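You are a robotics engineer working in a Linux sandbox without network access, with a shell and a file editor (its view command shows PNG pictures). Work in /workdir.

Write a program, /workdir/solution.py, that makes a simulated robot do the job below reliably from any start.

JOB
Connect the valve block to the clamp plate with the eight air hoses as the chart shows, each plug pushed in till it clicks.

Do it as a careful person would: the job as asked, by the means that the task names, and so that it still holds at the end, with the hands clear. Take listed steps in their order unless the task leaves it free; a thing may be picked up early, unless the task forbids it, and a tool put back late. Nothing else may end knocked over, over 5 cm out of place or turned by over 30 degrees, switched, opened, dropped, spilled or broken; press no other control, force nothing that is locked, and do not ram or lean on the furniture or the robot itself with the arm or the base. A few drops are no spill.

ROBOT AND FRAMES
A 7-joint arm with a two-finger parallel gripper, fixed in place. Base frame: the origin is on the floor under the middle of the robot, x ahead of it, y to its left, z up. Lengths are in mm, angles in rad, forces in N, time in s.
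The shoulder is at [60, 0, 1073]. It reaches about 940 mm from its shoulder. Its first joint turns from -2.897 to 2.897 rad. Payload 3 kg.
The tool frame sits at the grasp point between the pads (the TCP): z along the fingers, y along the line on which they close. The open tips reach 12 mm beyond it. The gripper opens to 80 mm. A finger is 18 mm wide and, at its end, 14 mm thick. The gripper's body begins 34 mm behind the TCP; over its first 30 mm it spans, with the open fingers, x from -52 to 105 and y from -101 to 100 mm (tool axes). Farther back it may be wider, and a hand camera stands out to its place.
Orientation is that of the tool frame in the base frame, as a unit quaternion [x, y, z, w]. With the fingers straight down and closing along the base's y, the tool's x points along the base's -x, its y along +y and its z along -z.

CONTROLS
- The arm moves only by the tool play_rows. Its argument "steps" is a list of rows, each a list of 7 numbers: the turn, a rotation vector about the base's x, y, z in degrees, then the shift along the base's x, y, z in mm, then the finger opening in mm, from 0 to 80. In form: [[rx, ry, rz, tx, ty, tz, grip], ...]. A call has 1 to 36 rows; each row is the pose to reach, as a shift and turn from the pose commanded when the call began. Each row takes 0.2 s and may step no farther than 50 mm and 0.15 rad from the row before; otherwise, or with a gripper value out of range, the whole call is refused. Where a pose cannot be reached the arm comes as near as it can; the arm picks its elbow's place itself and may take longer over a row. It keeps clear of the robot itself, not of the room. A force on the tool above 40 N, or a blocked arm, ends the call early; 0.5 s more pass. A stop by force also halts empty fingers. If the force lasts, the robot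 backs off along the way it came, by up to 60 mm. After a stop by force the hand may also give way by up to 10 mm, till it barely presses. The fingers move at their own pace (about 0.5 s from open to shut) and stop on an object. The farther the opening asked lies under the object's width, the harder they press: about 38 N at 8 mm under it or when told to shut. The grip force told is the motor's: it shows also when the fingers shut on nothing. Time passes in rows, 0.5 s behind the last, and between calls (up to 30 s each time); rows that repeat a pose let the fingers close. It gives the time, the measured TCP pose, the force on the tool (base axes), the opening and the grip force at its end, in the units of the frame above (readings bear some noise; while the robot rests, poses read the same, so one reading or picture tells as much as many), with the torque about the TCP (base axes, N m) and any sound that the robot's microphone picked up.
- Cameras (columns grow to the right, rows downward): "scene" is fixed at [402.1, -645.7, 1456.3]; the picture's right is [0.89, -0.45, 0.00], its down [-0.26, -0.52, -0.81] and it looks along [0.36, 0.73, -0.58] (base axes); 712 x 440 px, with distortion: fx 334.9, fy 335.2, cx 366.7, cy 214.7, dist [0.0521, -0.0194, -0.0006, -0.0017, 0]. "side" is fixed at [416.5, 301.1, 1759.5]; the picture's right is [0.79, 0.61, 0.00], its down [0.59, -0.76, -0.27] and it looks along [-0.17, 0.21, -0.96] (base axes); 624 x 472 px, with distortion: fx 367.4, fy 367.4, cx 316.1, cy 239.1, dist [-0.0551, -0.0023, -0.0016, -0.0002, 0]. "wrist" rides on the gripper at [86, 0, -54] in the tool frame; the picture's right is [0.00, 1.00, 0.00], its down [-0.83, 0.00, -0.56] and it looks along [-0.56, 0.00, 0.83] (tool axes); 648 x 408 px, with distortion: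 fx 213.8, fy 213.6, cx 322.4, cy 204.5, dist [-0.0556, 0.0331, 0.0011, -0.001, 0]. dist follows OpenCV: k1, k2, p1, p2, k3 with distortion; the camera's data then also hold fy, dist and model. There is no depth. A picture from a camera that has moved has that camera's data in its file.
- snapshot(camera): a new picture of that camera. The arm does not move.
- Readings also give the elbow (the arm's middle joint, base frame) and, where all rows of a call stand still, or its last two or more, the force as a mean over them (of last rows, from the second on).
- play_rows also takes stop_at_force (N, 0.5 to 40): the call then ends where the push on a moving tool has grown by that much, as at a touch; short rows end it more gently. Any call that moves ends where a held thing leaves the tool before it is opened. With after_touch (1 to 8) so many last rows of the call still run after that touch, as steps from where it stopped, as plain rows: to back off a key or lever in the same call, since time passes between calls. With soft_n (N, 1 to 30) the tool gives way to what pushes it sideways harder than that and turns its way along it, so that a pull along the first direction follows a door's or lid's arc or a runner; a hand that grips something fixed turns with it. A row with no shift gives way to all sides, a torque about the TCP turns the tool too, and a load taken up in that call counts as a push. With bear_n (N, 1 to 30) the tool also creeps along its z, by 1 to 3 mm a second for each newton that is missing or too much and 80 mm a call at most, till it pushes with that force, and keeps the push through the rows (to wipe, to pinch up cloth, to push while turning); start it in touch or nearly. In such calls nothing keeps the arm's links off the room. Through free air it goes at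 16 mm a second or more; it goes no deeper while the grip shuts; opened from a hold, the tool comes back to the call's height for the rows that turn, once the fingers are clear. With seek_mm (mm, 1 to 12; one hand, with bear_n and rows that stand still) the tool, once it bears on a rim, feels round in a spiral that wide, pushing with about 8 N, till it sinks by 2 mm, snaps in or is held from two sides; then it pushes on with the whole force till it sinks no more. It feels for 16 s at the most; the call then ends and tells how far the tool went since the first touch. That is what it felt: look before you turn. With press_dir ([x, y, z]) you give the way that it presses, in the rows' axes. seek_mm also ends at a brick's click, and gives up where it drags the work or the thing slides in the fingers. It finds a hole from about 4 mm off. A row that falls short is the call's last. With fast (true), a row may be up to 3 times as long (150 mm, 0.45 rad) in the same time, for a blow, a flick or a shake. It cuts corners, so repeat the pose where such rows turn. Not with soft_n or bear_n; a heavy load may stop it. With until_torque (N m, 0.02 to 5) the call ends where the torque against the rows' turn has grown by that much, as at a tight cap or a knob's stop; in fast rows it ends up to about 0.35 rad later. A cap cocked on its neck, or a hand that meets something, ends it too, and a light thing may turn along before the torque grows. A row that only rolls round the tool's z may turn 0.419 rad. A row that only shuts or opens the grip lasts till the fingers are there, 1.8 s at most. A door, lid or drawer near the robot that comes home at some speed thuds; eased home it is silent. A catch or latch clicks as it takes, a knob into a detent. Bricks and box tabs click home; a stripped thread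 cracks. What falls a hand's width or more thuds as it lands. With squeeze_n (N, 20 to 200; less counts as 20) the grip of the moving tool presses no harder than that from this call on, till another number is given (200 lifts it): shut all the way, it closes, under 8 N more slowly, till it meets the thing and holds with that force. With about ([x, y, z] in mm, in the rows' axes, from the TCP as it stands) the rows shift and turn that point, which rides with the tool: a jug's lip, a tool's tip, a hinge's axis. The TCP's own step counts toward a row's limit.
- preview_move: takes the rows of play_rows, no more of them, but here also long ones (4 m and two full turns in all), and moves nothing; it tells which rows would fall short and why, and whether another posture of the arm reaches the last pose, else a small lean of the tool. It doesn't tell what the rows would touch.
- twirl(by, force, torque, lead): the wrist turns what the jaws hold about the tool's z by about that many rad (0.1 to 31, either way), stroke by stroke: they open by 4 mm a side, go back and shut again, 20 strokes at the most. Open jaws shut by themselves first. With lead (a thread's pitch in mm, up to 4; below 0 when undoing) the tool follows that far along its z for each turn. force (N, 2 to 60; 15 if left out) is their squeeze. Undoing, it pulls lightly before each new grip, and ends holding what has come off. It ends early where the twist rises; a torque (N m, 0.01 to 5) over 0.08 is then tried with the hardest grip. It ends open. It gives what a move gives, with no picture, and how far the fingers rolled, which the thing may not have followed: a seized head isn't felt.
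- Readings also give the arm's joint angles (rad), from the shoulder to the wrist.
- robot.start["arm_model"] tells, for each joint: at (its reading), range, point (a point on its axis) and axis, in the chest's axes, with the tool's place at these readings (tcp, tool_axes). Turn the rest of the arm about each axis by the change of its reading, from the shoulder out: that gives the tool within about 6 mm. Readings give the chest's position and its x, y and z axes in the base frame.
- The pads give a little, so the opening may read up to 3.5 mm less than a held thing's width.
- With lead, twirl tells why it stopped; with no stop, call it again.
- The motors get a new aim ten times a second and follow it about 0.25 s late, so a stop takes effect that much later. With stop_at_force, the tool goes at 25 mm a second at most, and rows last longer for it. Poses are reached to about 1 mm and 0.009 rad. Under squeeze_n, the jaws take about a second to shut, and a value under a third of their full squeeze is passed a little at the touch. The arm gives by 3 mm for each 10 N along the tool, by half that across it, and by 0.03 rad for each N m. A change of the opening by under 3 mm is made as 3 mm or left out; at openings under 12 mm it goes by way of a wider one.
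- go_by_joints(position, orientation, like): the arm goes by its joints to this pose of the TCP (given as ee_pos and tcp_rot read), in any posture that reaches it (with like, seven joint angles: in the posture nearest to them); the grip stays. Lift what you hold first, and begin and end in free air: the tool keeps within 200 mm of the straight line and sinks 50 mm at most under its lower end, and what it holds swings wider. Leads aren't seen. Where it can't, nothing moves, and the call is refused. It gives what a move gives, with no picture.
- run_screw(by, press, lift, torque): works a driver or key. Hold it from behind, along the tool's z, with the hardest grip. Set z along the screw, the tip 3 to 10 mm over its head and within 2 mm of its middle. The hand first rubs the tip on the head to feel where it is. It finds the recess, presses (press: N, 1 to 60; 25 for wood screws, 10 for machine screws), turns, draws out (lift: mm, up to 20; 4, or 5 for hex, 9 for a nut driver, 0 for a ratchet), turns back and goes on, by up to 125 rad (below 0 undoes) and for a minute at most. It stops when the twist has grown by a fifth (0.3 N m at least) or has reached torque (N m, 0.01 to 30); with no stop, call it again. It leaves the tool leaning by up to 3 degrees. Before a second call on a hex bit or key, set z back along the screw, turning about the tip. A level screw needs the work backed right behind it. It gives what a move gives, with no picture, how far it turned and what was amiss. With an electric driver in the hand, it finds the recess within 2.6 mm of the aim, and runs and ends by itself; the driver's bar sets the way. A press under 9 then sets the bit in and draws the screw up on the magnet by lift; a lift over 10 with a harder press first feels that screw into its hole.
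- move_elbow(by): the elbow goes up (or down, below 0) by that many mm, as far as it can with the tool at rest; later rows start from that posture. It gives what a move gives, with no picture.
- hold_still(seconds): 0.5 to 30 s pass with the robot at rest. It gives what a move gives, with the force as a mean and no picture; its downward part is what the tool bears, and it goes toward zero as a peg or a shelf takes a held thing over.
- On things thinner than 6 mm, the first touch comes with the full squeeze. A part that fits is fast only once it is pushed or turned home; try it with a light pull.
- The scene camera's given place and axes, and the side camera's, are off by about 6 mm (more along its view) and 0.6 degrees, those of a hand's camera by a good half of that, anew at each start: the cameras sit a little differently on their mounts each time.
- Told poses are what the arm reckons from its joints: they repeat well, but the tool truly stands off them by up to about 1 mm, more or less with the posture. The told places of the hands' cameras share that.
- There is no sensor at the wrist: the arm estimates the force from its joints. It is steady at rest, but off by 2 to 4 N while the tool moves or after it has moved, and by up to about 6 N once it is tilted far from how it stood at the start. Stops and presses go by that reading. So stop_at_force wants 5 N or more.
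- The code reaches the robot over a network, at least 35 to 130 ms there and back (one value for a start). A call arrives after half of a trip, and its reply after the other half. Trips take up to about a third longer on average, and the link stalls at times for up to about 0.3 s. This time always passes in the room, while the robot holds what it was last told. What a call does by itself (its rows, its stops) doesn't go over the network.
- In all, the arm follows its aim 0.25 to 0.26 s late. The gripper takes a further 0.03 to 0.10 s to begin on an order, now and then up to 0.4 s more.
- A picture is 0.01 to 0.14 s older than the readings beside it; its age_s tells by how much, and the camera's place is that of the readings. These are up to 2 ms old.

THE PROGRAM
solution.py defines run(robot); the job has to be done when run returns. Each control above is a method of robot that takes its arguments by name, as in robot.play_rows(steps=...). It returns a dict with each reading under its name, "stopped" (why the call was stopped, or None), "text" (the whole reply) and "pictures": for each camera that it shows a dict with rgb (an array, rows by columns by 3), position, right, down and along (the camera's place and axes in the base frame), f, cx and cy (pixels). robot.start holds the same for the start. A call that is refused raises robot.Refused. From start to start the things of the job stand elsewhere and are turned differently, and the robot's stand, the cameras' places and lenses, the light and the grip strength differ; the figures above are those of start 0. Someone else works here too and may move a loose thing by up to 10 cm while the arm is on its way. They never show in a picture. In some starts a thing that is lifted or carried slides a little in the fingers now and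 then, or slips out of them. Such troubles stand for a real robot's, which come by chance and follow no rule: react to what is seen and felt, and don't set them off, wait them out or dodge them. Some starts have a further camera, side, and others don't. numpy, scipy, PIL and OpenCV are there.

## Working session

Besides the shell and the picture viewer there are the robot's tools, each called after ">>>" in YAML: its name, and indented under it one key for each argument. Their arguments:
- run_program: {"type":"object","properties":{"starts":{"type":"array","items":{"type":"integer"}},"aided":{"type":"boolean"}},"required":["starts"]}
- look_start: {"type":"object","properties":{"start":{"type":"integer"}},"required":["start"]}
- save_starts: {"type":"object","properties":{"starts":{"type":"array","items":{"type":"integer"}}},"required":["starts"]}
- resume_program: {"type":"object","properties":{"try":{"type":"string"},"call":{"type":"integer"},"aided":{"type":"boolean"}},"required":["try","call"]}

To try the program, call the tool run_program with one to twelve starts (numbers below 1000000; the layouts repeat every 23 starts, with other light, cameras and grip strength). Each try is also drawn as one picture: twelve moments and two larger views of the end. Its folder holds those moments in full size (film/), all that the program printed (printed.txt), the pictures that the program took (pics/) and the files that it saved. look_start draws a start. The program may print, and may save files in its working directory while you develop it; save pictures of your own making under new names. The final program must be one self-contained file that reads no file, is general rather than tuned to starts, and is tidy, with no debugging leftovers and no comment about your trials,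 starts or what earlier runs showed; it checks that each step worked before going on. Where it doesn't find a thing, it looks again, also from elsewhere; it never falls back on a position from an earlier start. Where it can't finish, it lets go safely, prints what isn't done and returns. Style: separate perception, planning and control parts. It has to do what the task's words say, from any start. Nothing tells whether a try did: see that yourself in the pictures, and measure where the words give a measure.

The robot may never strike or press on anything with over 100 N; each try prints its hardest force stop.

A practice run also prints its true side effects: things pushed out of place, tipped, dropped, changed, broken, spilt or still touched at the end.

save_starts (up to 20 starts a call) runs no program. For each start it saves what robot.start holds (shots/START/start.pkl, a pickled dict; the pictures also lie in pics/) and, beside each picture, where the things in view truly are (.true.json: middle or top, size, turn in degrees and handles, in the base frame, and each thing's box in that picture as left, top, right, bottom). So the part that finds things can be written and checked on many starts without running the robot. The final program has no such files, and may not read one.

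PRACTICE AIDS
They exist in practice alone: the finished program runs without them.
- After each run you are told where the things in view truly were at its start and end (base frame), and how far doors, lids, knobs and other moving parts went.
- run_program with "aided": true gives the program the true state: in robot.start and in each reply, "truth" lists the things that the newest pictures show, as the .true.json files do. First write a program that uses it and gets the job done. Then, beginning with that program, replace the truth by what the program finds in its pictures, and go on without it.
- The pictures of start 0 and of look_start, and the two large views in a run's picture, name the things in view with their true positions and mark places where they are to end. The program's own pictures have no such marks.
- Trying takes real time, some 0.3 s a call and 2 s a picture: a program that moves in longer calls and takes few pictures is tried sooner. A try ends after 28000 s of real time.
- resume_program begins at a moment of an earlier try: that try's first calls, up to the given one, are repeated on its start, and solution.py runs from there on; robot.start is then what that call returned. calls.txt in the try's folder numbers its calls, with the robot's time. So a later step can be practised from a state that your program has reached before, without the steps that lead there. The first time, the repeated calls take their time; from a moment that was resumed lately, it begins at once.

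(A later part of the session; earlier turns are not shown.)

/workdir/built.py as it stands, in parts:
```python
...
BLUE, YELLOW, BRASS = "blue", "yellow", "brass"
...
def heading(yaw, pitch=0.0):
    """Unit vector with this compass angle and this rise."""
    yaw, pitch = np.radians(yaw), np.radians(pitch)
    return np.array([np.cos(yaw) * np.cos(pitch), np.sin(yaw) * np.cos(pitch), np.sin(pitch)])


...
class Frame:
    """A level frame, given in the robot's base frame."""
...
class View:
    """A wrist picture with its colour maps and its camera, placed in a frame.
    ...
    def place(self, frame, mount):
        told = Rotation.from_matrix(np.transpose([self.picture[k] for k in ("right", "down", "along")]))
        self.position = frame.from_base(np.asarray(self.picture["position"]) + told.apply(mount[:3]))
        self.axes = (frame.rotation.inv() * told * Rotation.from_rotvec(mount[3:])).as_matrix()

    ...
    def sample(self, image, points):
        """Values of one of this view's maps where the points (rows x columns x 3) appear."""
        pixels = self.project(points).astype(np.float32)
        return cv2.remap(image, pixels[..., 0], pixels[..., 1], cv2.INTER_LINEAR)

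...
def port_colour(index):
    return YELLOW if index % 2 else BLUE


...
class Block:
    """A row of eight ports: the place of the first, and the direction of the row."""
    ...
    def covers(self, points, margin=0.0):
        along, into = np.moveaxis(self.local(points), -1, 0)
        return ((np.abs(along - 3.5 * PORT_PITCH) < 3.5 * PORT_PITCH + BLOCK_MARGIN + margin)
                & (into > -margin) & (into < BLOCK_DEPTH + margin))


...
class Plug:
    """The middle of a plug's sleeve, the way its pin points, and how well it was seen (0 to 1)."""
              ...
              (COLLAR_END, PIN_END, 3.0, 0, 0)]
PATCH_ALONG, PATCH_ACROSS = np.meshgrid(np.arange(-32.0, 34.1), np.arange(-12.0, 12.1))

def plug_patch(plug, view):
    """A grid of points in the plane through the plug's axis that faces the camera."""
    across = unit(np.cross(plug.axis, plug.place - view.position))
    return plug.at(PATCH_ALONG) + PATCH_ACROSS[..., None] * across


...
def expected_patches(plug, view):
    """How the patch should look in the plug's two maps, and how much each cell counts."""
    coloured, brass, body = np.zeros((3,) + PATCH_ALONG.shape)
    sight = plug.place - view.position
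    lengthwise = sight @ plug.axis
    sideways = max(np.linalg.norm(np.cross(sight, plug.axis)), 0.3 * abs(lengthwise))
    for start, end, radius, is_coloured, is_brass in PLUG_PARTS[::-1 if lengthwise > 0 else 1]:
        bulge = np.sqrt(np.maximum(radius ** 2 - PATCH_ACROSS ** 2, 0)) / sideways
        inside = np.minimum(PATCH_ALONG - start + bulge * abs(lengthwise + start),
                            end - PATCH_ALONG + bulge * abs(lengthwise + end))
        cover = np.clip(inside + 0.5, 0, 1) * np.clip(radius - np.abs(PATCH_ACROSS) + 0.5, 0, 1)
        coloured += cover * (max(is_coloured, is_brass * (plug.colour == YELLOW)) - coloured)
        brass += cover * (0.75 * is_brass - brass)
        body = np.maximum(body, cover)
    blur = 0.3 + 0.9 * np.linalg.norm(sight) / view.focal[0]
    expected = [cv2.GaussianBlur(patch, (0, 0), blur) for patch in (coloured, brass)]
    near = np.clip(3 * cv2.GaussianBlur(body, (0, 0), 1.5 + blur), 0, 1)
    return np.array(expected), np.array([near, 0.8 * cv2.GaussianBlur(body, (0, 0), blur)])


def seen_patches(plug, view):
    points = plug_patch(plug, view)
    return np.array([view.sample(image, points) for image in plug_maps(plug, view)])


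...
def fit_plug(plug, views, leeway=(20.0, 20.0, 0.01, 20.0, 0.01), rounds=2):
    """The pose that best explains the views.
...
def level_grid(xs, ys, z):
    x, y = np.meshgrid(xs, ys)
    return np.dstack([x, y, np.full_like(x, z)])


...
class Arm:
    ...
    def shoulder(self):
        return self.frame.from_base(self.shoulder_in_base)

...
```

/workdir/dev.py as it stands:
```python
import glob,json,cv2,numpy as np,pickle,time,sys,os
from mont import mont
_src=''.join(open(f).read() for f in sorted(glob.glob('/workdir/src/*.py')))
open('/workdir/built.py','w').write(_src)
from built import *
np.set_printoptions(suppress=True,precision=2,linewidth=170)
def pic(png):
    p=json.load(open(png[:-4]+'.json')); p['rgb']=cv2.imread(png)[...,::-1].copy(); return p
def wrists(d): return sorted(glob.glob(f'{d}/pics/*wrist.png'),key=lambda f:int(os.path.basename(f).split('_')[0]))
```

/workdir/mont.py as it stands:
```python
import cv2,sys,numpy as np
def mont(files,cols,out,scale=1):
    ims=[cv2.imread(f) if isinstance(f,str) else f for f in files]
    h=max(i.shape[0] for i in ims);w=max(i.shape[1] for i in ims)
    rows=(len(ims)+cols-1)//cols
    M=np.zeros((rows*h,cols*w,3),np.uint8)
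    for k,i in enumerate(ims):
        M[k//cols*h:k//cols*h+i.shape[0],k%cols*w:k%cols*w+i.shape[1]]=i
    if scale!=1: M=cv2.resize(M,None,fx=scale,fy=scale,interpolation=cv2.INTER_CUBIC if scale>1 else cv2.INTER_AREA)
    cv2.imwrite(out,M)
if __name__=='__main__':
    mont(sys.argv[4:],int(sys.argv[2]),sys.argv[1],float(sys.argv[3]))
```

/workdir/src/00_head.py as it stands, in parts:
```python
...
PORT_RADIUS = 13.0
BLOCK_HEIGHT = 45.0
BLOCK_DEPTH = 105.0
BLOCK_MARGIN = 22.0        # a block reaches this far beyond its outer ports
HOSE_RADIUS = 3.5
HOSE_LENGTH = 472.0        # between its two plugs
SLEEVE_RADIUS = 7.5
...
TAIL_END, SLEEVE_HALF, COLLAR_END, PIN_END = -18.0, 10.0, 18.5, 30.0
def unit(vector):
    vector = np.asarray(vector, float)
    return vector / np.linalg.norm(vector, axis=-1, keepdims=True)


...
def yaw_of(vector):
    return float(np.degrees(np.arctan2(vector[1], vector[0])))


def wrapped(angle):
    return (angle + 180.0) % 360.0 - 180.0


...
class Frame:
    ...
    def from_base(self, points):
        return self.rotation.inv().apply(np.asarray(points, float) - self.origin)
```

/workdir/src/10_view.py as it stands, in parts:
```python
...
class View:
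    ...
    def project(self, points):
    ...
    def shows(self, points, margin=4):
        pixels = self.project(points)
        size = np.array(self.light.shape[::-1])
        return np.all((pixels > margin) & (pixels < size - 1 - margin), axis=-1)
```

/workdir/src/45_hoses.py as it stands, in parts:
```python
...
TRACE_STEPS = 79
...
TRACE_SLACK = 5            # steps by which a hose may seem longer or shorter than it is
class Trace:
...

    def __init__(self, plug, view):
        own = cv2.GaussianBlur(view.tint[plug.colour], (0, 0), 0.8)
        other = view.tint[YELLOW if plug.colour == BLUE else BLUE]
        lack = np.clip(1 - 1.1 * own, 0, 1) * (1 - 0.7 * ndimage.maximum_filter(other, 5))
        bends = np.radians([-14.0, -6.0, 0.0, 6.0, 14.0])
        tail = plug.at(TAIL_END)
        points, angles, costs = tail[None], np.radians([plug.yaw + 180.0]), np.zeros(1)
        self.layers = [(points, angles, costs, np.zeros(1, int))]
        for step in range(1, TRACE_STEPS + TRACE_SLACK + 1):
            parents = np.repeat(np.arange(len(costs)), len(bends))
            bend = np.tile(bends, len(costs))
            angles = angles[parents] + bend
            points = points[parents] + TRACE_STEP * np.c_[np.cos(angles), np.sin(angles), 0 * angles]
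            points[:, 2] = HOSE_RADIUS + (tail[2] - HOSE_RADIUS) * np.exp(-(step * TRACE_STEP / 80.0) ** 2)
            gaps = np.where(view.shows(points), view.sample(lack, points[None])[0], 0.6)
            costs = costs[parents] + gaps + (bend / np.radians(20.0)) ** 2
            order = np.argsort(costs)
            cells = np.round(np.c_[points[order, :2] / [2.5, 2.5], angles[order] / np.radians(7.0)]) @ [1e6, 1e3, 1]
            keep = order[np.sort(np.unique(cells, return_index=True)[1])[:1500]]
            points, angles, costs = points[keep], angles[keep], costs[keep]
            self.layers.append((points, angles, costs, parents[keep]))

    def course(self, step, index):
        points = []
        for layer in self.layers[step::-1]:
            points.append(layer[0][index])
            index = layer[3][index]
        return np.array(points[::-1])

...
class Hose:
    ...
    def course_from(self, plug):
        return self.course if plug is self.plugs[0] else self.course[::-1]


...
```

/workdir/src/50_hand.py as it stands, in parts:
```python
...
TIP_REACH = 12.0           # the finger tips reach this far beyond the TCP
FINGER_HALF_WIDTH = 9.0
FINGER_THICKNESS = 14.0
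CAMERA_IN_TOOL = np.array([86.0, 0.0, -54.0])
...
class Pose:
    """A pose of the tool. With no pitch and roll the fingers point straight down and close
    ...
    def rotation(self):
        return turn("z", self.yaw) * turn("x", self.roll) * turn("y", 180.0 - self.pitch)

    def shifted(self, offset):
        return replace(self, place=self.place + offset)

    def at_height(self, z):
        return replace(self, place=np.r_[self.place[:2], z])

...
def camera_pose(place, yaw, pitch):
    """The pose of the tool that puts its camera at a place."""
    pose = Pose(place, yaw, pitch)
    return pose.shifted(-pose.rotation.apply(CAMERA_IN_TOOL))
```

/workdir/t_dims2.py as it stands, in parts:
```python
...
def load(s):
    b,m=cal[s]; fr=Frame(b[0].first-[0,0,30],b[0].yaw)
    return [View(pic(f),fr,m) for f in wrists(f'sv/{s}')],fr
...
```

```bash
cd /workdir; cat >> dev.py <<'E'
def runviews(d):
    o,y,m=pickle.load(open(d+'/cal.pkl','rb')); fr=Frame(o,y)
    F=wrists(d); return F,(lambda k: View(pic(F[k]),fr,m))
def u8(a): return np.clip(a*255,0,255).astype(np.uint8)
def patchpic(p,v):
    e,w=expected_patches(p,v); s=seen_patches(p,v)
    rows=[u8(v.sample(v.rgb,plug_patch(p,v))*.6)[...,::-1]]+[np.dstack([u8(e[i]),u8(s[i]),u8(s[i])]) for i in (0,1)]
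    return cv2.resize(np.hstack(rows),None,fx=8,fy=8,interpolation=cv2.INTER_NEAREST)
E
cat > t_fit.py <<'E'
from dev import *
F,V=runviews('runs/013_start16')
for k,f in enumerate(F):
    j=json.load(open(f[:-4]+'.json')); 
    if 9<k<20: print(k,os.path.basename(f),V(k).position,j.get('age_s'))
ims=[]
for p,ks in ((Plug(BLUE,np.array([25.7,-96.6,6.2]),179.5),(11,12,13)),(Plug(YELLOW,np.array([25.7,-124.6,6.2]),179.5),(11,12))):
    vs=[V(k) for k in ks]; q=fit_plug(p,vs[:2]); print(q)
    ims+=[patchpic(q,v) for v in vs]
mont(ims,1,'v/patch.png')
E
python3 t_fit.py
```

```text
10 024_wrist.png [ 279.42 -188.92  310.93] 0.031
11 051_wrist.png [  44.82 -150.33  173.32] 0.034
12 054_wrist.png [ 46.08 -96.03 173.61] 0.026
13 056_wrist.png [111.2  -94.67 100.73] 0.05
14 059_wrist.png [111.91 -92.98  78.64] 0.023
15 063_wrist.png [  44.61 -152.52  172.11] 0.037
16 065_wrist.png [ 46.17 -96.42 171.81] 0.029
17 067_wrist.png [109.8  -93.77  99.64] 0.05
18 071_wrist.png [111.7  -93.27  68.34] 0.029
19 074_wrist.png [  45.61 -151.02  170.71] 0.026
Plug(colour='blue', place=array([ 25.6 , -96.63,   6.2 ]), yaw=np.float64(180.26935577200894), pitch=np.float64(0.0), match=0.9533561744010293)
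Plug(colour='yellow', place=array([  25.83, -124.66,    6.2 ]), yaw=np.float64(179.9797097401475), pitch=np.float64(0.0), match=0.899969080121181)
```

View /workdir/v/patch.png

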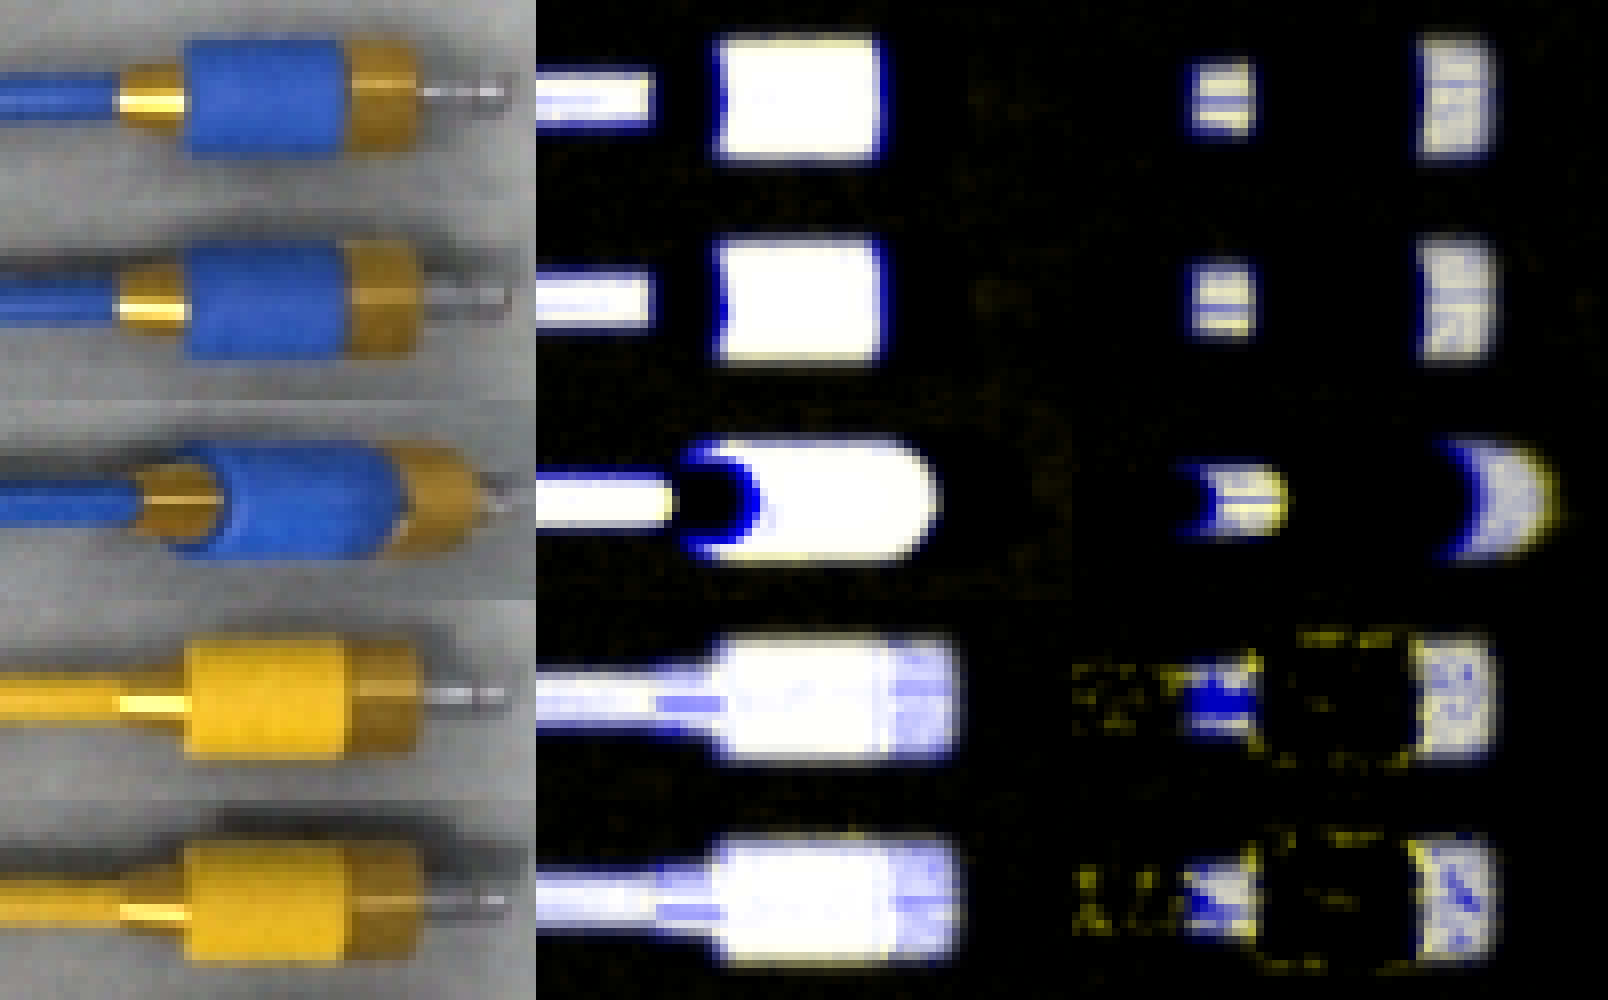

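```bash
cd /workdir; python3 - <<'E'
s=open('src/40_plugs.py').read()
s=s.replace('''    expected = [cv2.GaussianBlur(patch, (0, 0), blur) for patch in (coloured, brass)]
''','''    expected = [cv2.GaussianBlur(patch, (0, 0), blur) for patch in (coloured, brass)]
    if plug.colour == BLUE:        # blue and brass cancel where they blur into each other
        expected = np.maximum([expected[0] - KA * expected[1], expected[1] - KB * expected[0]], 0)
''')
s=s.replace('PATCH_ALONG, PATCH_ACROSS =','KA,KB=1.5,0.4\nPATCH_ALONG, PATCH_ACROSS =')
open('src/40_plugs.py','w').write(s)
E
cat > t_fit.py <<'E'
from dev import *
import built,re
sets=[]
for s in (16,21,29,43):
    d=f'runs/013_start{s}'; F,V=runviews(d)
    L=[l for l in open(d+'/log.txt') if l.startswith('  seen') or l.startswith('  nb')]
    ks=[11,15,19,25,29,33]; idx=[0,1,2,4,5,6]
    for k,i in zip(ks,idx):
        vs=[V(k),V(k+1),V(k+2)]
        for l in L[2*i:2*i+2]:
            c=BLUE if 'blue' in l else YELLOW; x=[float(t) for t in re.findall(r'-?\d+\.\d*',l)]
            sets.append((s,Plug(c,np.array(x[:3]),x[3]),vs))
def ev(tag):
  for c in (BLUE,YELLOW):
    o=[]
    for s,p,vs in sets:
        if p.colour!=c: continue
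        a=fit_plug(p,vs[:2],(20,20,10,20,15)); b=fit_plug(p,vs,(20,20,10,20,15)); h=fit_plug(replace(p,place=np.r_[p.place[:2],6.6]),vs[2:],(20,20,.01,20,15)); t=fit_plug(replace(p,place=np.r_[p.place[:2],6.6]),vs[1:2])
        o.append([a.place[2],a.pitch,b.place[2],b.pitch,h.pitch,(h.place-t.place)@p.axis,(h.place-t.place)@heading(p.yaw+90)])
    print(tag,c,np.mean(o,0),np.std(o,0))
for ka,kb in ((0,0),(1.5,.4),(2.5,.4),(2,0.8)):
    built.KA,built.KB=ka,kb; ev((ka,kb))
E
python3 t_fit.py; grep -m1 "touch" runs/013_start16/log.txt
```

```text
(0, 0) blue [ 4.88 -4.19  7.03 -2.26 -2.67  0.99  0.08] [1.92 3.07 0.44 0.97 0.49 0.39 0.25]
(0, 0) yellow [ 5.39 -2.05  7.05 -1.49 -4.75  3.24 -0.13] [1.83 5.11 0.49 2.39 4.23 5.3  0.82]
(1.5, 0.4) blue [ 5.2  -3.56  7.33 -1.75 -1.8   0.98  0.05] [1.28 2.95 0.43 0.91 0.37 0.42 0.25]
(1.5, 0.4) yellow [ 5.39 -2.05  7.05 -1.49 -4.75  3.24 -0.13] [1.83 5.11 0.49 2.39 4.23 5.3  0.82]
(2.5, 0.4) blue [ 5.33 -1.48  7.4  -1.42 -1.28  0.96  0.05] [1.45 2.51 0.42 0.86 0.31 0.41 0.24]
(2.5, 0.4) yellow [ 5.39 -2.05  7.05 -1.49 -4.75  3.24 -0.13] [1.83 5.11 0.49 2.39 4.23 5.3  0.82]
(2, 0.8) blue [ 5.31 -3.4   7.37 -1.7  -1.7   0.97  0.05] [1.19 2.73 0.42 0.95 0.38 0.42 0.25]
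(2, 0.8) yellow [ 5.39 -2.05  7.05 -1.49 -4.75  3.24 -0.13] [1.83 5.11 0.49 2.39 4.23 5.3  0.82]
32.3 touch 0 0 [279.8 -64.4  16.7] [90.  -0.1  0.2] F [-1.2  2.7  2.7] o 0.0 24.4 stopped in row 9: the force on the tool changed by as much as was asked; the commanded pose now lies on the row's line, as far along as the tool got {'stopped in row 9': "the force on the tool changed by as much as was asked; the commanded pose now lies on the row's line, as far along as the tool got"}
```

```bash
cd /workdir; sed -i 's/^KA,KB=1.5,0.4$//; s/KA \* expected/2.5 * expected/; s/KB \* expected/0.4 * expected/' src/40_plugs.py; python3 - <<'E'
s=open('/workdir/src/40_plugs.py').read().replace("0, 0)]\n\nPATCH","0, 0)]\nPATCH"); open('/workdir/src/40_plugs.py','w').write(s)
E
ls runs/013_start29/film; python3 -c "
import cv2;print(cv2.imread('/workdir/runs/013_start29/film.png').shape)"; python3 - <<'E'
import cv2,glob
from mont import mont
F=sorted(glob.glob('/workdir/runs/013_start29/film/*.png'))+sorted(glob.glob('/workdir/runs/013_start29/film/*.jpg'))
print(cv2.imread(F[0]).shape)
mont([F[i] for i in (3,4,7,10)],2,'/workdir/v/hand.png',1.2)
E
```

```text
00_0s.png
01_10s.png
02_23s.png
03_35s.png
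04_45s.png
05_56s.png
06_69s.png
07_79s.png
08_90s.png
09_103s.png
10_116s.png
11_128s.png
(1000, 1280, 3)
(400, 640, 3)
```

View /workdir/v/hand.png

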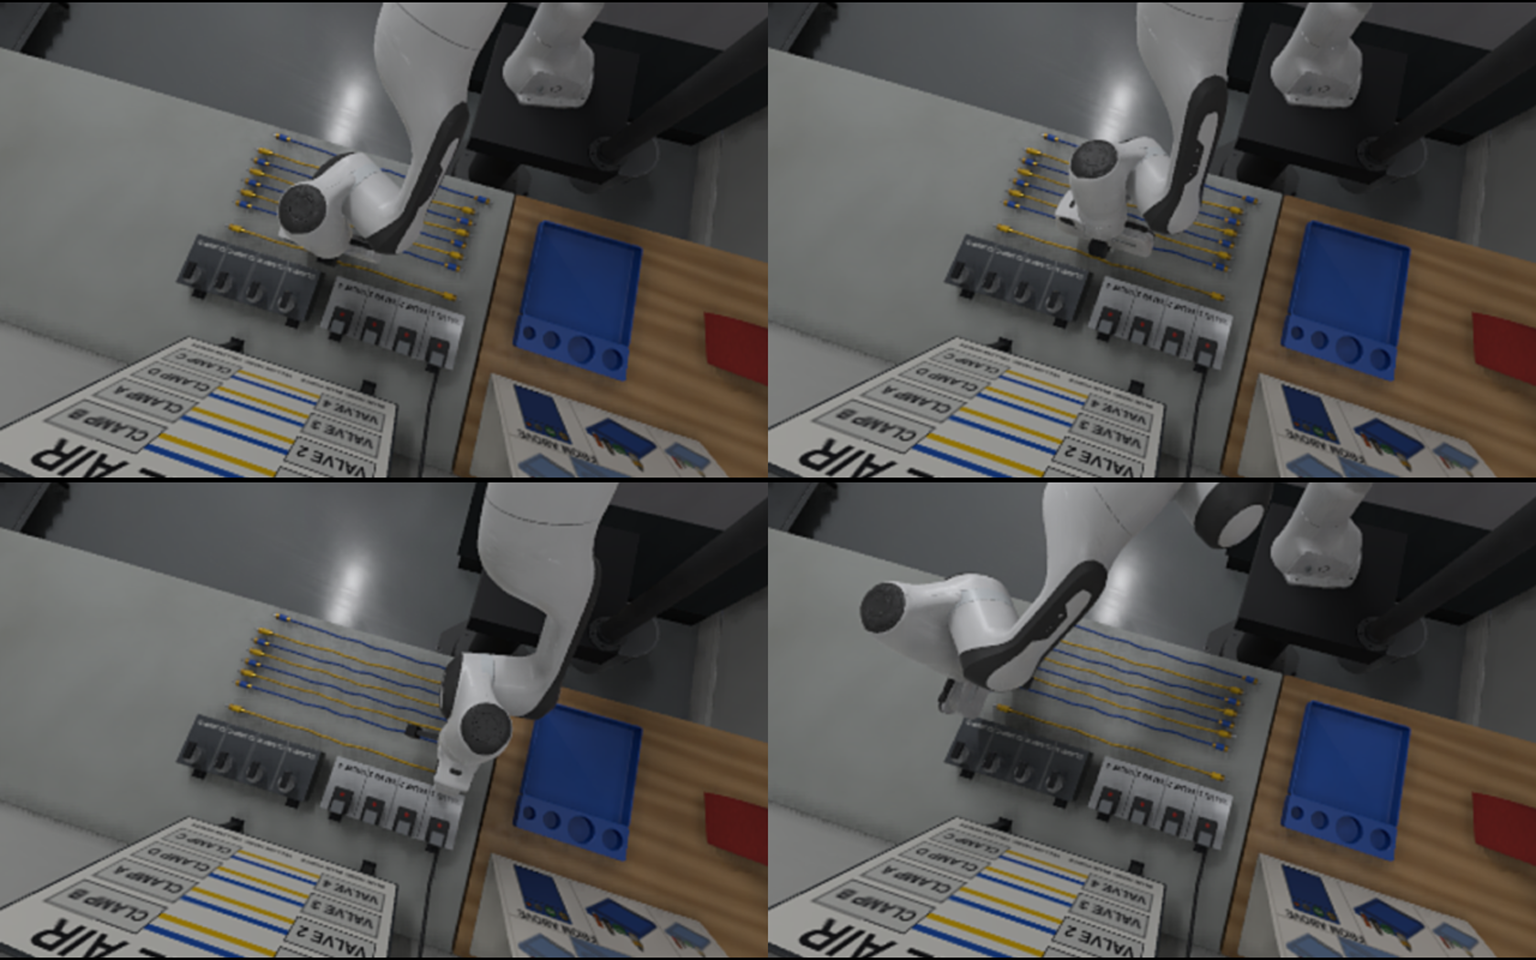

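```bash
cd /workdir; python3 - <<'E'
s=open('src/10_view.py').read()
s=s.rstrip('\n')+'''

    def shows_openly(self, points):
        """Whether the points are in the part of the picture that the fingers never cover."""
        return self.shows(points) & (self.project(points)[..., 1] < self.centre[1] + 0.26 * self.focal[1])
'''
open('src/10_view.py','w').write(s)
s=open('src/45_hoses.py').read()
s=s.replace('''    def __init__(self, plug, view):
        own''','''    def __init__(self, plug, view, steps=TRACE_STEPS + TRACE_SLACK):
        own''').replace("for step in range(1, TRACE_STEPS + TRACE_SLACK + 1):\n            parents","for step in range(1, steps + 1):\n            parents")
s+='''

def clutter(views, points):
    """Whether a hose or plug is seen at the points, by the first view that shows each."""
    taken = np.zeros(points.shape[:2], bool)
    for view in views[::-1]:
        tinted = np.maximum(view.sample(view.tint[BLUE], points), view.sample(view.tint[YELLOW], points)) > 0.45
        taken = np.where(view.shows_openly(points), tinted, taken)
    return taken


class Surroundings:
    """How much room there is on either side of a plug and the hose behind it.

    Stations are counted from the middle of the sleeve toward the pin, so the hose has negative ones.
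    """

    def __init__(self, plug, course, views, others):
        self.plug = plug
        line = np.vstack([plug.at([PIN_END + 10.0, TAIL_END]), course[2:]])
        along = PIN_END + 10.0 - np.r_[0, np.cumsum(np.linalg.norm(np.diff(line, axis=0), axis=1))]
        self.stations = np.arange(PIN_END + 10.0, max(along[-1], -200.0), -2.0)
        self.points = np.column_stack([np.interp(-self.stations, -along, column) for column in line.T])
        forward = -ndimage.gaussian_filter1d(self.points, 3.0, axis=0, order=1, mode="nearest")
        self.yaws = np.degrees(np.arctan2(forward[:, 1], forward[:, 0]))
        self.radii = np.where((self.stations > -SLEEVE_HALF - 3) & (self.stations < COLLAR_END + 3),
                              SLEEVE_RADIUS, np.where(self.stations > TAIL_END - 2, 4.5, HOSE_RADIUS))
        left = unit(np.cross([0, 0, 1], forward))
        offsets = np.arange(-45.0, 45.1, 0.5)
        grid = self.points[:, None] + offsets[:, None] * left[:, None]
        taken = clutter(views, grid)
        bulky = np.zeros_like(taken)
        for other in others:
            for station, radius in ((-5.0, 7.5), (3.0, 7.5), (11.0, 7.5), (21.0, 3.0), (27.0, 3.0)):
                bulky |= np.linalg.norm((grid - other.at(station))[..., :2], axis=-1) < radius
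        if plug.place[2] > SLEEVE_RADIUS + 5.0:        # it lies on top: hoses under it aren't in the way
            taken &= (self.stations < TAIL_END)[:, None]
        taken = (taken | bulky) & (np.abs(offsets) > self.radii[:, None] + 2.0)
        self.room = np.column_stack([np.where(taken & (side * offsets > 0), np.abs(offsets), 45.0).min(axis=1)
                                     for side in (1, -1)])

    def at(self, station):
        """Place, direction and radius there, and the gaps for a finger on the left and the right."""
        here = np.abs(self.stations - station).argmin()
        span = np.abs(self.stations - station) <= 10.0
        radius = self.radii[np.abs(self.stations - station) <= 5.0].max()
        return self.points[here], self.yaws[here], radius, self.room[span].min(axis=0) - radius

    def is_pinned(self):
        """Whether something may lie across the front of the plug."""
        return self.room[(self.stations > 8.0) & (self.stations < PIN_END)].min(axis=0).max() < 11.0
'''
open('src/45_hoses.py','w').write(s)
s=open('src/50_hand.py').read().replace("FINGER_THICKNESS = 14.0","FINGER_THICKNESS = 13.0")
s+='''

# The underside of the gripper's body and of its camera, in the tool frame.
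HAND_POINTS = np.array([[x, y, -34.0] for x in (-32, -16, 0, 16, 32) for y in np.linspace(-101, 101, 21)]
                       + [[x, y, -42.0] for x in (-52, 75, 105) for y in (-16, 16)])


def finger_corners(opening):
    half = opening / 2 + FINGER_THICKNESS
    return np.array([[x, y, z] for x in (-FINGER_HALF_WIDTH, FINGER_HALF_WIDTH) for y in (-half, half)
                     for z in (TIP_REACH, -30.0)])


def tip_drop(pose, opening):
    """How far the lowest corner of the fingers lies under the TCP."""
    return -pose.rotation.apply(finger_corners(opening))[:, 2].min()


class Bench:
    """The two blocks and the arm's shoulder. A port is a pair: block number, place in its row."""

    def __init__(self, blocks, shoulder):
        self.blocks, self.shoulder = blocks, shoulder

    def seated_plug(self, port, short_by=0.0):
        block = self.blocks[port[0]]
        return Plug(port_colour(port[1]), block.port(port[1]) - block.inward * (COLLAR_END + short_by), block.yaw + 90)

    def stretch(self, pose):
        """Distance from the shoulder to the wrist; the straight arm spans 719."""
        along = pose.rotation.apply([0, 0, 1])
        flange = pose.place - 207.0 * along - self.shoulder
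        return float(np.hypot(flange @ along, np.linalg.norm(np.cross(flange, along)) - 88.0))

    def reaches(self, pose, limit=708.0):
        twist = wrapped(pose.yaw - yaw_of(pose.place - self.shoulder) - 45.0)
        return 212.0 < self.stretch(pose) < limit and abs(twist) < 150.0

    def headroom(self, pose):
        """How far the gripper's body stays over the blocks, and over plugs lying on the table."""
        points = pose.place + pose.rotation.apply(HAND_POINTS)
        floor = np.full(len(points), 2 * SLEEVE_RADIUS)
        for block, fittings in zip(self.blocks, FITTINGS_HEIGHT):
            over = block.covers(points, 4.0)
            floor[over] = np.where(block.local(points[over])[:, 1] > FITTINGS_FRONT, fittings, BLOCK_HEIGHT)
        return float((points[:, 2] - floor).min())

    def allows(self, pose, opening):
        fingers = pose.place + pose.rotation.apply(finger_corners(opening))
        return (self.reaches(pose) and self.headroom(pose) > 2.5
                and not any(block.covers(fingers[fingers[:, 2] < BLOCK_HEIGHT], 1.0).any() for block in self.blocks))

    def lean_at(self, port):
        """The least pitch and roll with which the arm reaches a port."""
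        plug = self.seated_plug(port)

        def cost(lean):
            pose = Pose(plug.at(4.0) + [0, 0, 7.0], plug.yaw, *lean)
            return lean[0] + 1.2 * abs(lean[1]) + 0.06 * max(self.stretch(pose) - 696.0, 0) ** 2

        return min(itertools.product(np.arange(0.0, 20.1, 2.0), np.arange(-20.0, 20.1, 2.0)), key=cost)

    def view_from_above(self, plug):
        """A pose from which the camera looks down on a plug."""
        poses = [camera_pose(np.r_[plug.at(-back)[:2], 170.0], plug.yaw + swing, pitch)
                 for swing in (0, 45, -45, 180) for pitch, back in ((-15, 25.0), (-5, 35.0), (5, 55.0))]
        return next((pose for pose in poses if self.reaches(pose, 700.0)), poses[-3])
'''
open('src/50_hand.py','w').write(s)
s=open('src/00_head.py').read()
s=s.replace("BLOCK_HEIGHT = 45.0","BLOCK_HEIGHT = 47.0").replace("HOSE_RADIUS = 3.5","FITTINGS_FRONT = 50.0      # solenoids and clamps stand on the blocks from this far back\nFITTINGS_HEIGHT = (76.0, 85.0)\nHOSE_RADIUS = 3.5")
open('src/00_head.py','w').write(s)
E
cat > src/55_plan.py <<'E'


# ======================================================================================
# Planning: grasps and the order of the work
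# ======================================================================================

WORK_AREA = (-60.0, 690.0, -285.0, -50.0)      # where a plug may be laid: x from, x to, y from, y to
NARROWEST_GAP = 11.5       # a finger rolls a neighbour aside to get into a gap this narrow


@dataclass
class Grasp:
    """Where the open fingers go down, and the station on the plug or hose that they take."""
    pose: Pose
    opening: float
    station: float
    width: float
    cost: float


def grasp_at(bench, place, yaw, radius, gaps, pitch, station):
    """The best grasp of a round thing at a given pitch, or None."""
    if min(gaps) < NARROWEST_GAP:
        return None
    play = np.clip((np.asarray(gaps) - FINGER_THICKNESS) / 2 - 0.3, -0.3, 4.5)
    opening = max(2 * radius + play.sum(), 12.0)
    for roll in (0.0, 3.0, -3.0, 6.0, -6.0, 9.0, -9.0):
        pose = Pose(place, yaw, pitch, roll)
        upward = -pose.rotation.apply([0, 0, 1])
        depth = max((tip_drop(pose, opening) + 0.8 - place[2]) / upward[2], TIP_REACH - radius + 1.0)
        pose = pose.shifted(upward * depth + heading(yaw + 90) * (play[0] - play[1]) / 2)
        if depth < (9.7 if radius > 5 else 10.5) and bench.allows(pose, opening):
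            return Grasp(pose, opening, station, 2 * radius, abs(roll) + max(17.0 - min(gaps), 0.0))
    return None


def plan_grasp(bench, around, port):
    """A grasp of the sleeve with which the plug can go straight into the port, or None."""
    plug = around.plug
    pitch = bench.lean_at(port)[0] + plug.pitch
    grasps = [grasp_at(bench, plug.at(station), plug.yaw, SLEEVE_RADIUS, around.at(station)[3], pitch + more, station)
              for station in (0.0, -4.0, 4.0, -7.0) for more in (0.0, 6.0)]
    return min(filter(None, grasps), default=None,
               key=lambda grasp: grasp.cost + 0.4 * abs(grasp.station) + 0.5 * (grasp.pose.pitch - pitch))


def plan_pinches(bench, around):
    """Grasps anywhere on the plug or the hose near it, the best first."""
    grasps = []
    for station in np.r_[0.0, 8.0, 16.0, -8.0, np.arange(-26.0, around.stations[-1] + 10.0, -6.0)]:
        place, yaw, radius, gaps = around.at(station)
        for flip, pitch in ((0, 0.0), (0, 8.0), (180, 0.0), (180, -8.0)):
            grasp = grasp_at(bench, place, yaw + flip, radius, gaps[::-1] if flip else gaps, pitch, station)
            if grasp:
                grasps.append(replace(grasp, cost=grasp.cost + 0.1 * abs(station) + 0.02 * flip))
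                break
    return sorted(grasps, key=lambda grasp: grasp.cost)


def plan_rest(bench, view, plug, hose, port):
    """A clear place near the plug from which it can be taken to its port."""
    own = cKDTree(np.vstack([hose.course[:, :2], plug.at(np.arange(TAIL_END, PIN_END, 3.0))[:, :2]]))
    grid = level_grid(np.arange(-120.0, 760.0, 2.0), np.arange(-330.0, 0.0, 2.0), 5.0)
    others = grid[clutter([view], grid)][:, :2]
    others = others[own.query(others)[0] > 8.0]
    others = others[np.linalg.norm(others - plug.at(4.0)[:2], axis=1) > 14.0]
    pitch = bench.lean_at(port)[0]
    rests = []
    for along, across in itertools.product(np.arange(-100.0, 101.0, 20.0), np.arange(-120.0, 121.0, 8.0)):
        place = np.r_[(plug.place + heading(plug.yaw) * along + heading(plug.yaw + 90) * across)[:2], SLEEVE_RADIUS]
        if not (WORK_AREA[0] < place[0] < WORK_AREA[1] and WORK_AREA[2] < place[1] < WORK_AREA[3]):
            continue
        root = bench.seated_plug(hose.port).at(-55.0) if hose.port else hose.course_from(plug)[-1]
        if hose.port and np.linalg.norm(place - root) > max(430.0, np.linalg.norm(plug.place - root) - 5.0):
            continue
        yaw = plug.yaw + 0.6 * wrapped(yaw_of(place - hose.course_from(plug)[30]) - plug.yaw)
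        local = np.abs((others - place[:2]) @ np.array([heading(yaw), heading(yaw + 90)])[:, :2].T - [6.0, 0.0])
        crowd = np.clip(33.0 - local[:, 1], 0, 8) * np.clip(30.0 - local[:, 0], 0, 8) / 64.0
        rests.append((0.5 * min(crowd.sum(), 60.0) + 0.05 * crowd.sum() + 0.1 * np.hypot(along, across),
                      Plug(plug.colour, place, yaw)))
    for _, rest in sorted(rests, key=lambda rest: rest[0]):
        if np.linalg.norm(rest.place - plug.place) > 12.0 and all(
                grasp_at(bench, rest.place + [0, nearer, 0], rest.yaw, SLEEVE_RADIUS, (30, 30), pitch, 0.0)
                for nearer in (0.0, 6.0)):
            return rest
    return None


def plan_rake(bench, around):
    """Start and end of a stroke of the shut fingers that draws a plug away from the blocks."""
    strokes = []
    for station in np.arange(4.0, around.stations[-1] + 10.0, -6.0):
        span = np.abs(around.stations - station) <= 14.0
        place = around.at(station)[0]
        behind = (around.points[span, 1] + around.radii[span]).max()
        for pitch in (12.0, 18.0):
            start = Pose([place[0], behind + 12.0, 0.0], 90.0, pitch)
            start = start.at_height(tip_drop(start, 0.0) + 1.0)
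            while start.place[1] > behind and not bench.allows(start, 0.0):
                start = start.shifted([0, -1.0, 0])
            if bench.allows(start, 0.0):
                squeeze = max(behind + 8.0 - start.place[1], 0.0)
                strokes.append((0.08 * abs(station) + 2.0 * squeeze, start, behind))
                break
    if not strokes:
        return None
    _, start, behind = min(strokes, key=lambda stroke: stroke[0])
    return start, start.shifted([0, behind + 8.0 - start.place[1] - max(around.plug.place[1] + 66.0, 25.0), 0])


def links_of(chart):
    """The pairs of ports to join, in the best order: wide, shallow loops go in first, so that
    the loops don't come to lie on the hoses that are still to be picked up."""
    links = [((0, 2 * valve + k), (1, 2 * clamp + k)) for valve, clamp in enumerate(chart) for k in (0, 1)]
    return sorted(links, key=lambda link: link[0][1] - link[1][1])


def choose_task(bench, links, seated, hoses, trouble):
    """The hose, the plug and the port to work on next; trouble(hose, plug, port) rates a choice."""
    tasks = []
    for hose in hoses:
        if hose.port:
            port = next(link[1 - link.index(hose.port)] for link in links if hose.port in link)
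            tasks.append((trouble(hose, hose.plugs[0], port) - 150.0, hose, hose.plugs[0], port))
            continue
        rank, link = next((rank, link) for rank, link in enumerate(links)
                          if port_colour(link[0][1]) == hose.colour and not seated & set(link))
        waiting = sum(not set(earlier) <= seated for earlier in links[:rank])
        ends = sorted((hose.course[0], hose.course[-1]), key=lambda end: end[0])
        for plug in hose.plugs:
            side = int(plug.at(TAIL_END)[0] > np.mean(ends, axis=0)[0])
            slack = abs(np.linalg.norm(bench.seated_plug(link[side]).at(-50.0) - ends[1 - side]) - 440.0)
            cost = (-hose.course[:, 1].mean() * 0.5 + 6.0 * waiting + 0.03 * slack + 40.0 * hose.doubt
                    + trouble(hose, plug, link[side]))
            tasks.append((cost, hose, plug, link[side]))
    return min(tasks, key=lambda task: task[0])[1:] if tasks else None
E
python3 - <<'E'
from dev import *
cal=pickle.load(open('cal.pkl','rb'))
for s in (0,1,6,12,15,17):
    b,m=cal[s]; fr=Frame(b[0].first-[0,0,30],b[0].yaw)
    B=Bench([Block(fr.from_base(k.first),k.yaw-fr.yaw) for k in b],fr.from_base([60,0,1073]))
    o=[]
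    for i in (7,6,5,4):
        l=B.lean_at((1,i)); p=B.seated_plug((1,i)); P=Pose(p.at(4)+[0,0,7],90,*l); o.append((*map(int,l),round(B.stretch(P)),round(B.headroom(P))))
    print(s,o)
print(links_of([1,0,3,2]))
E
```

```text
0 [(20, -6, 702, 22), (16, 0, 699, 32), (8, 0, 699, 26), (2, 0, 697, 25)]
1 [(12, 0, 698, 30), (4, 0, 700, 25), (0, 0, 694, 24), (0, 0, 678, 24)]
6 [(20, -20, 710, -4), (20, -10, 701, 15), (18, 0, 699, 29), (8, 0, 698, 26)]
12 [(18, 0, 702, 29), (10, 0, 700, 29), (4, 0, 698, 25), (0, 0, 693, 24)]
15 [(8, 0, 699, 26), (0, 0, 698, 24), (0, 0, 679, 24), (0, 0, 660, 24)]
17 [(20, -2, 703, 25), (12, 0, 700, 30), (4, 0, 697, 25), (0, 0, 688, 24)]
[((0, 0), (1, 2)), ((0, 1), (1, 3)), ((0, 4), (1, 6)), ((0, 5), (1, 7)), ((0, 2), (1, 0)), ((0, 3), (1, 1)), ((0, 6), (1, 4)), ((0, 7), (1, 5))]
```

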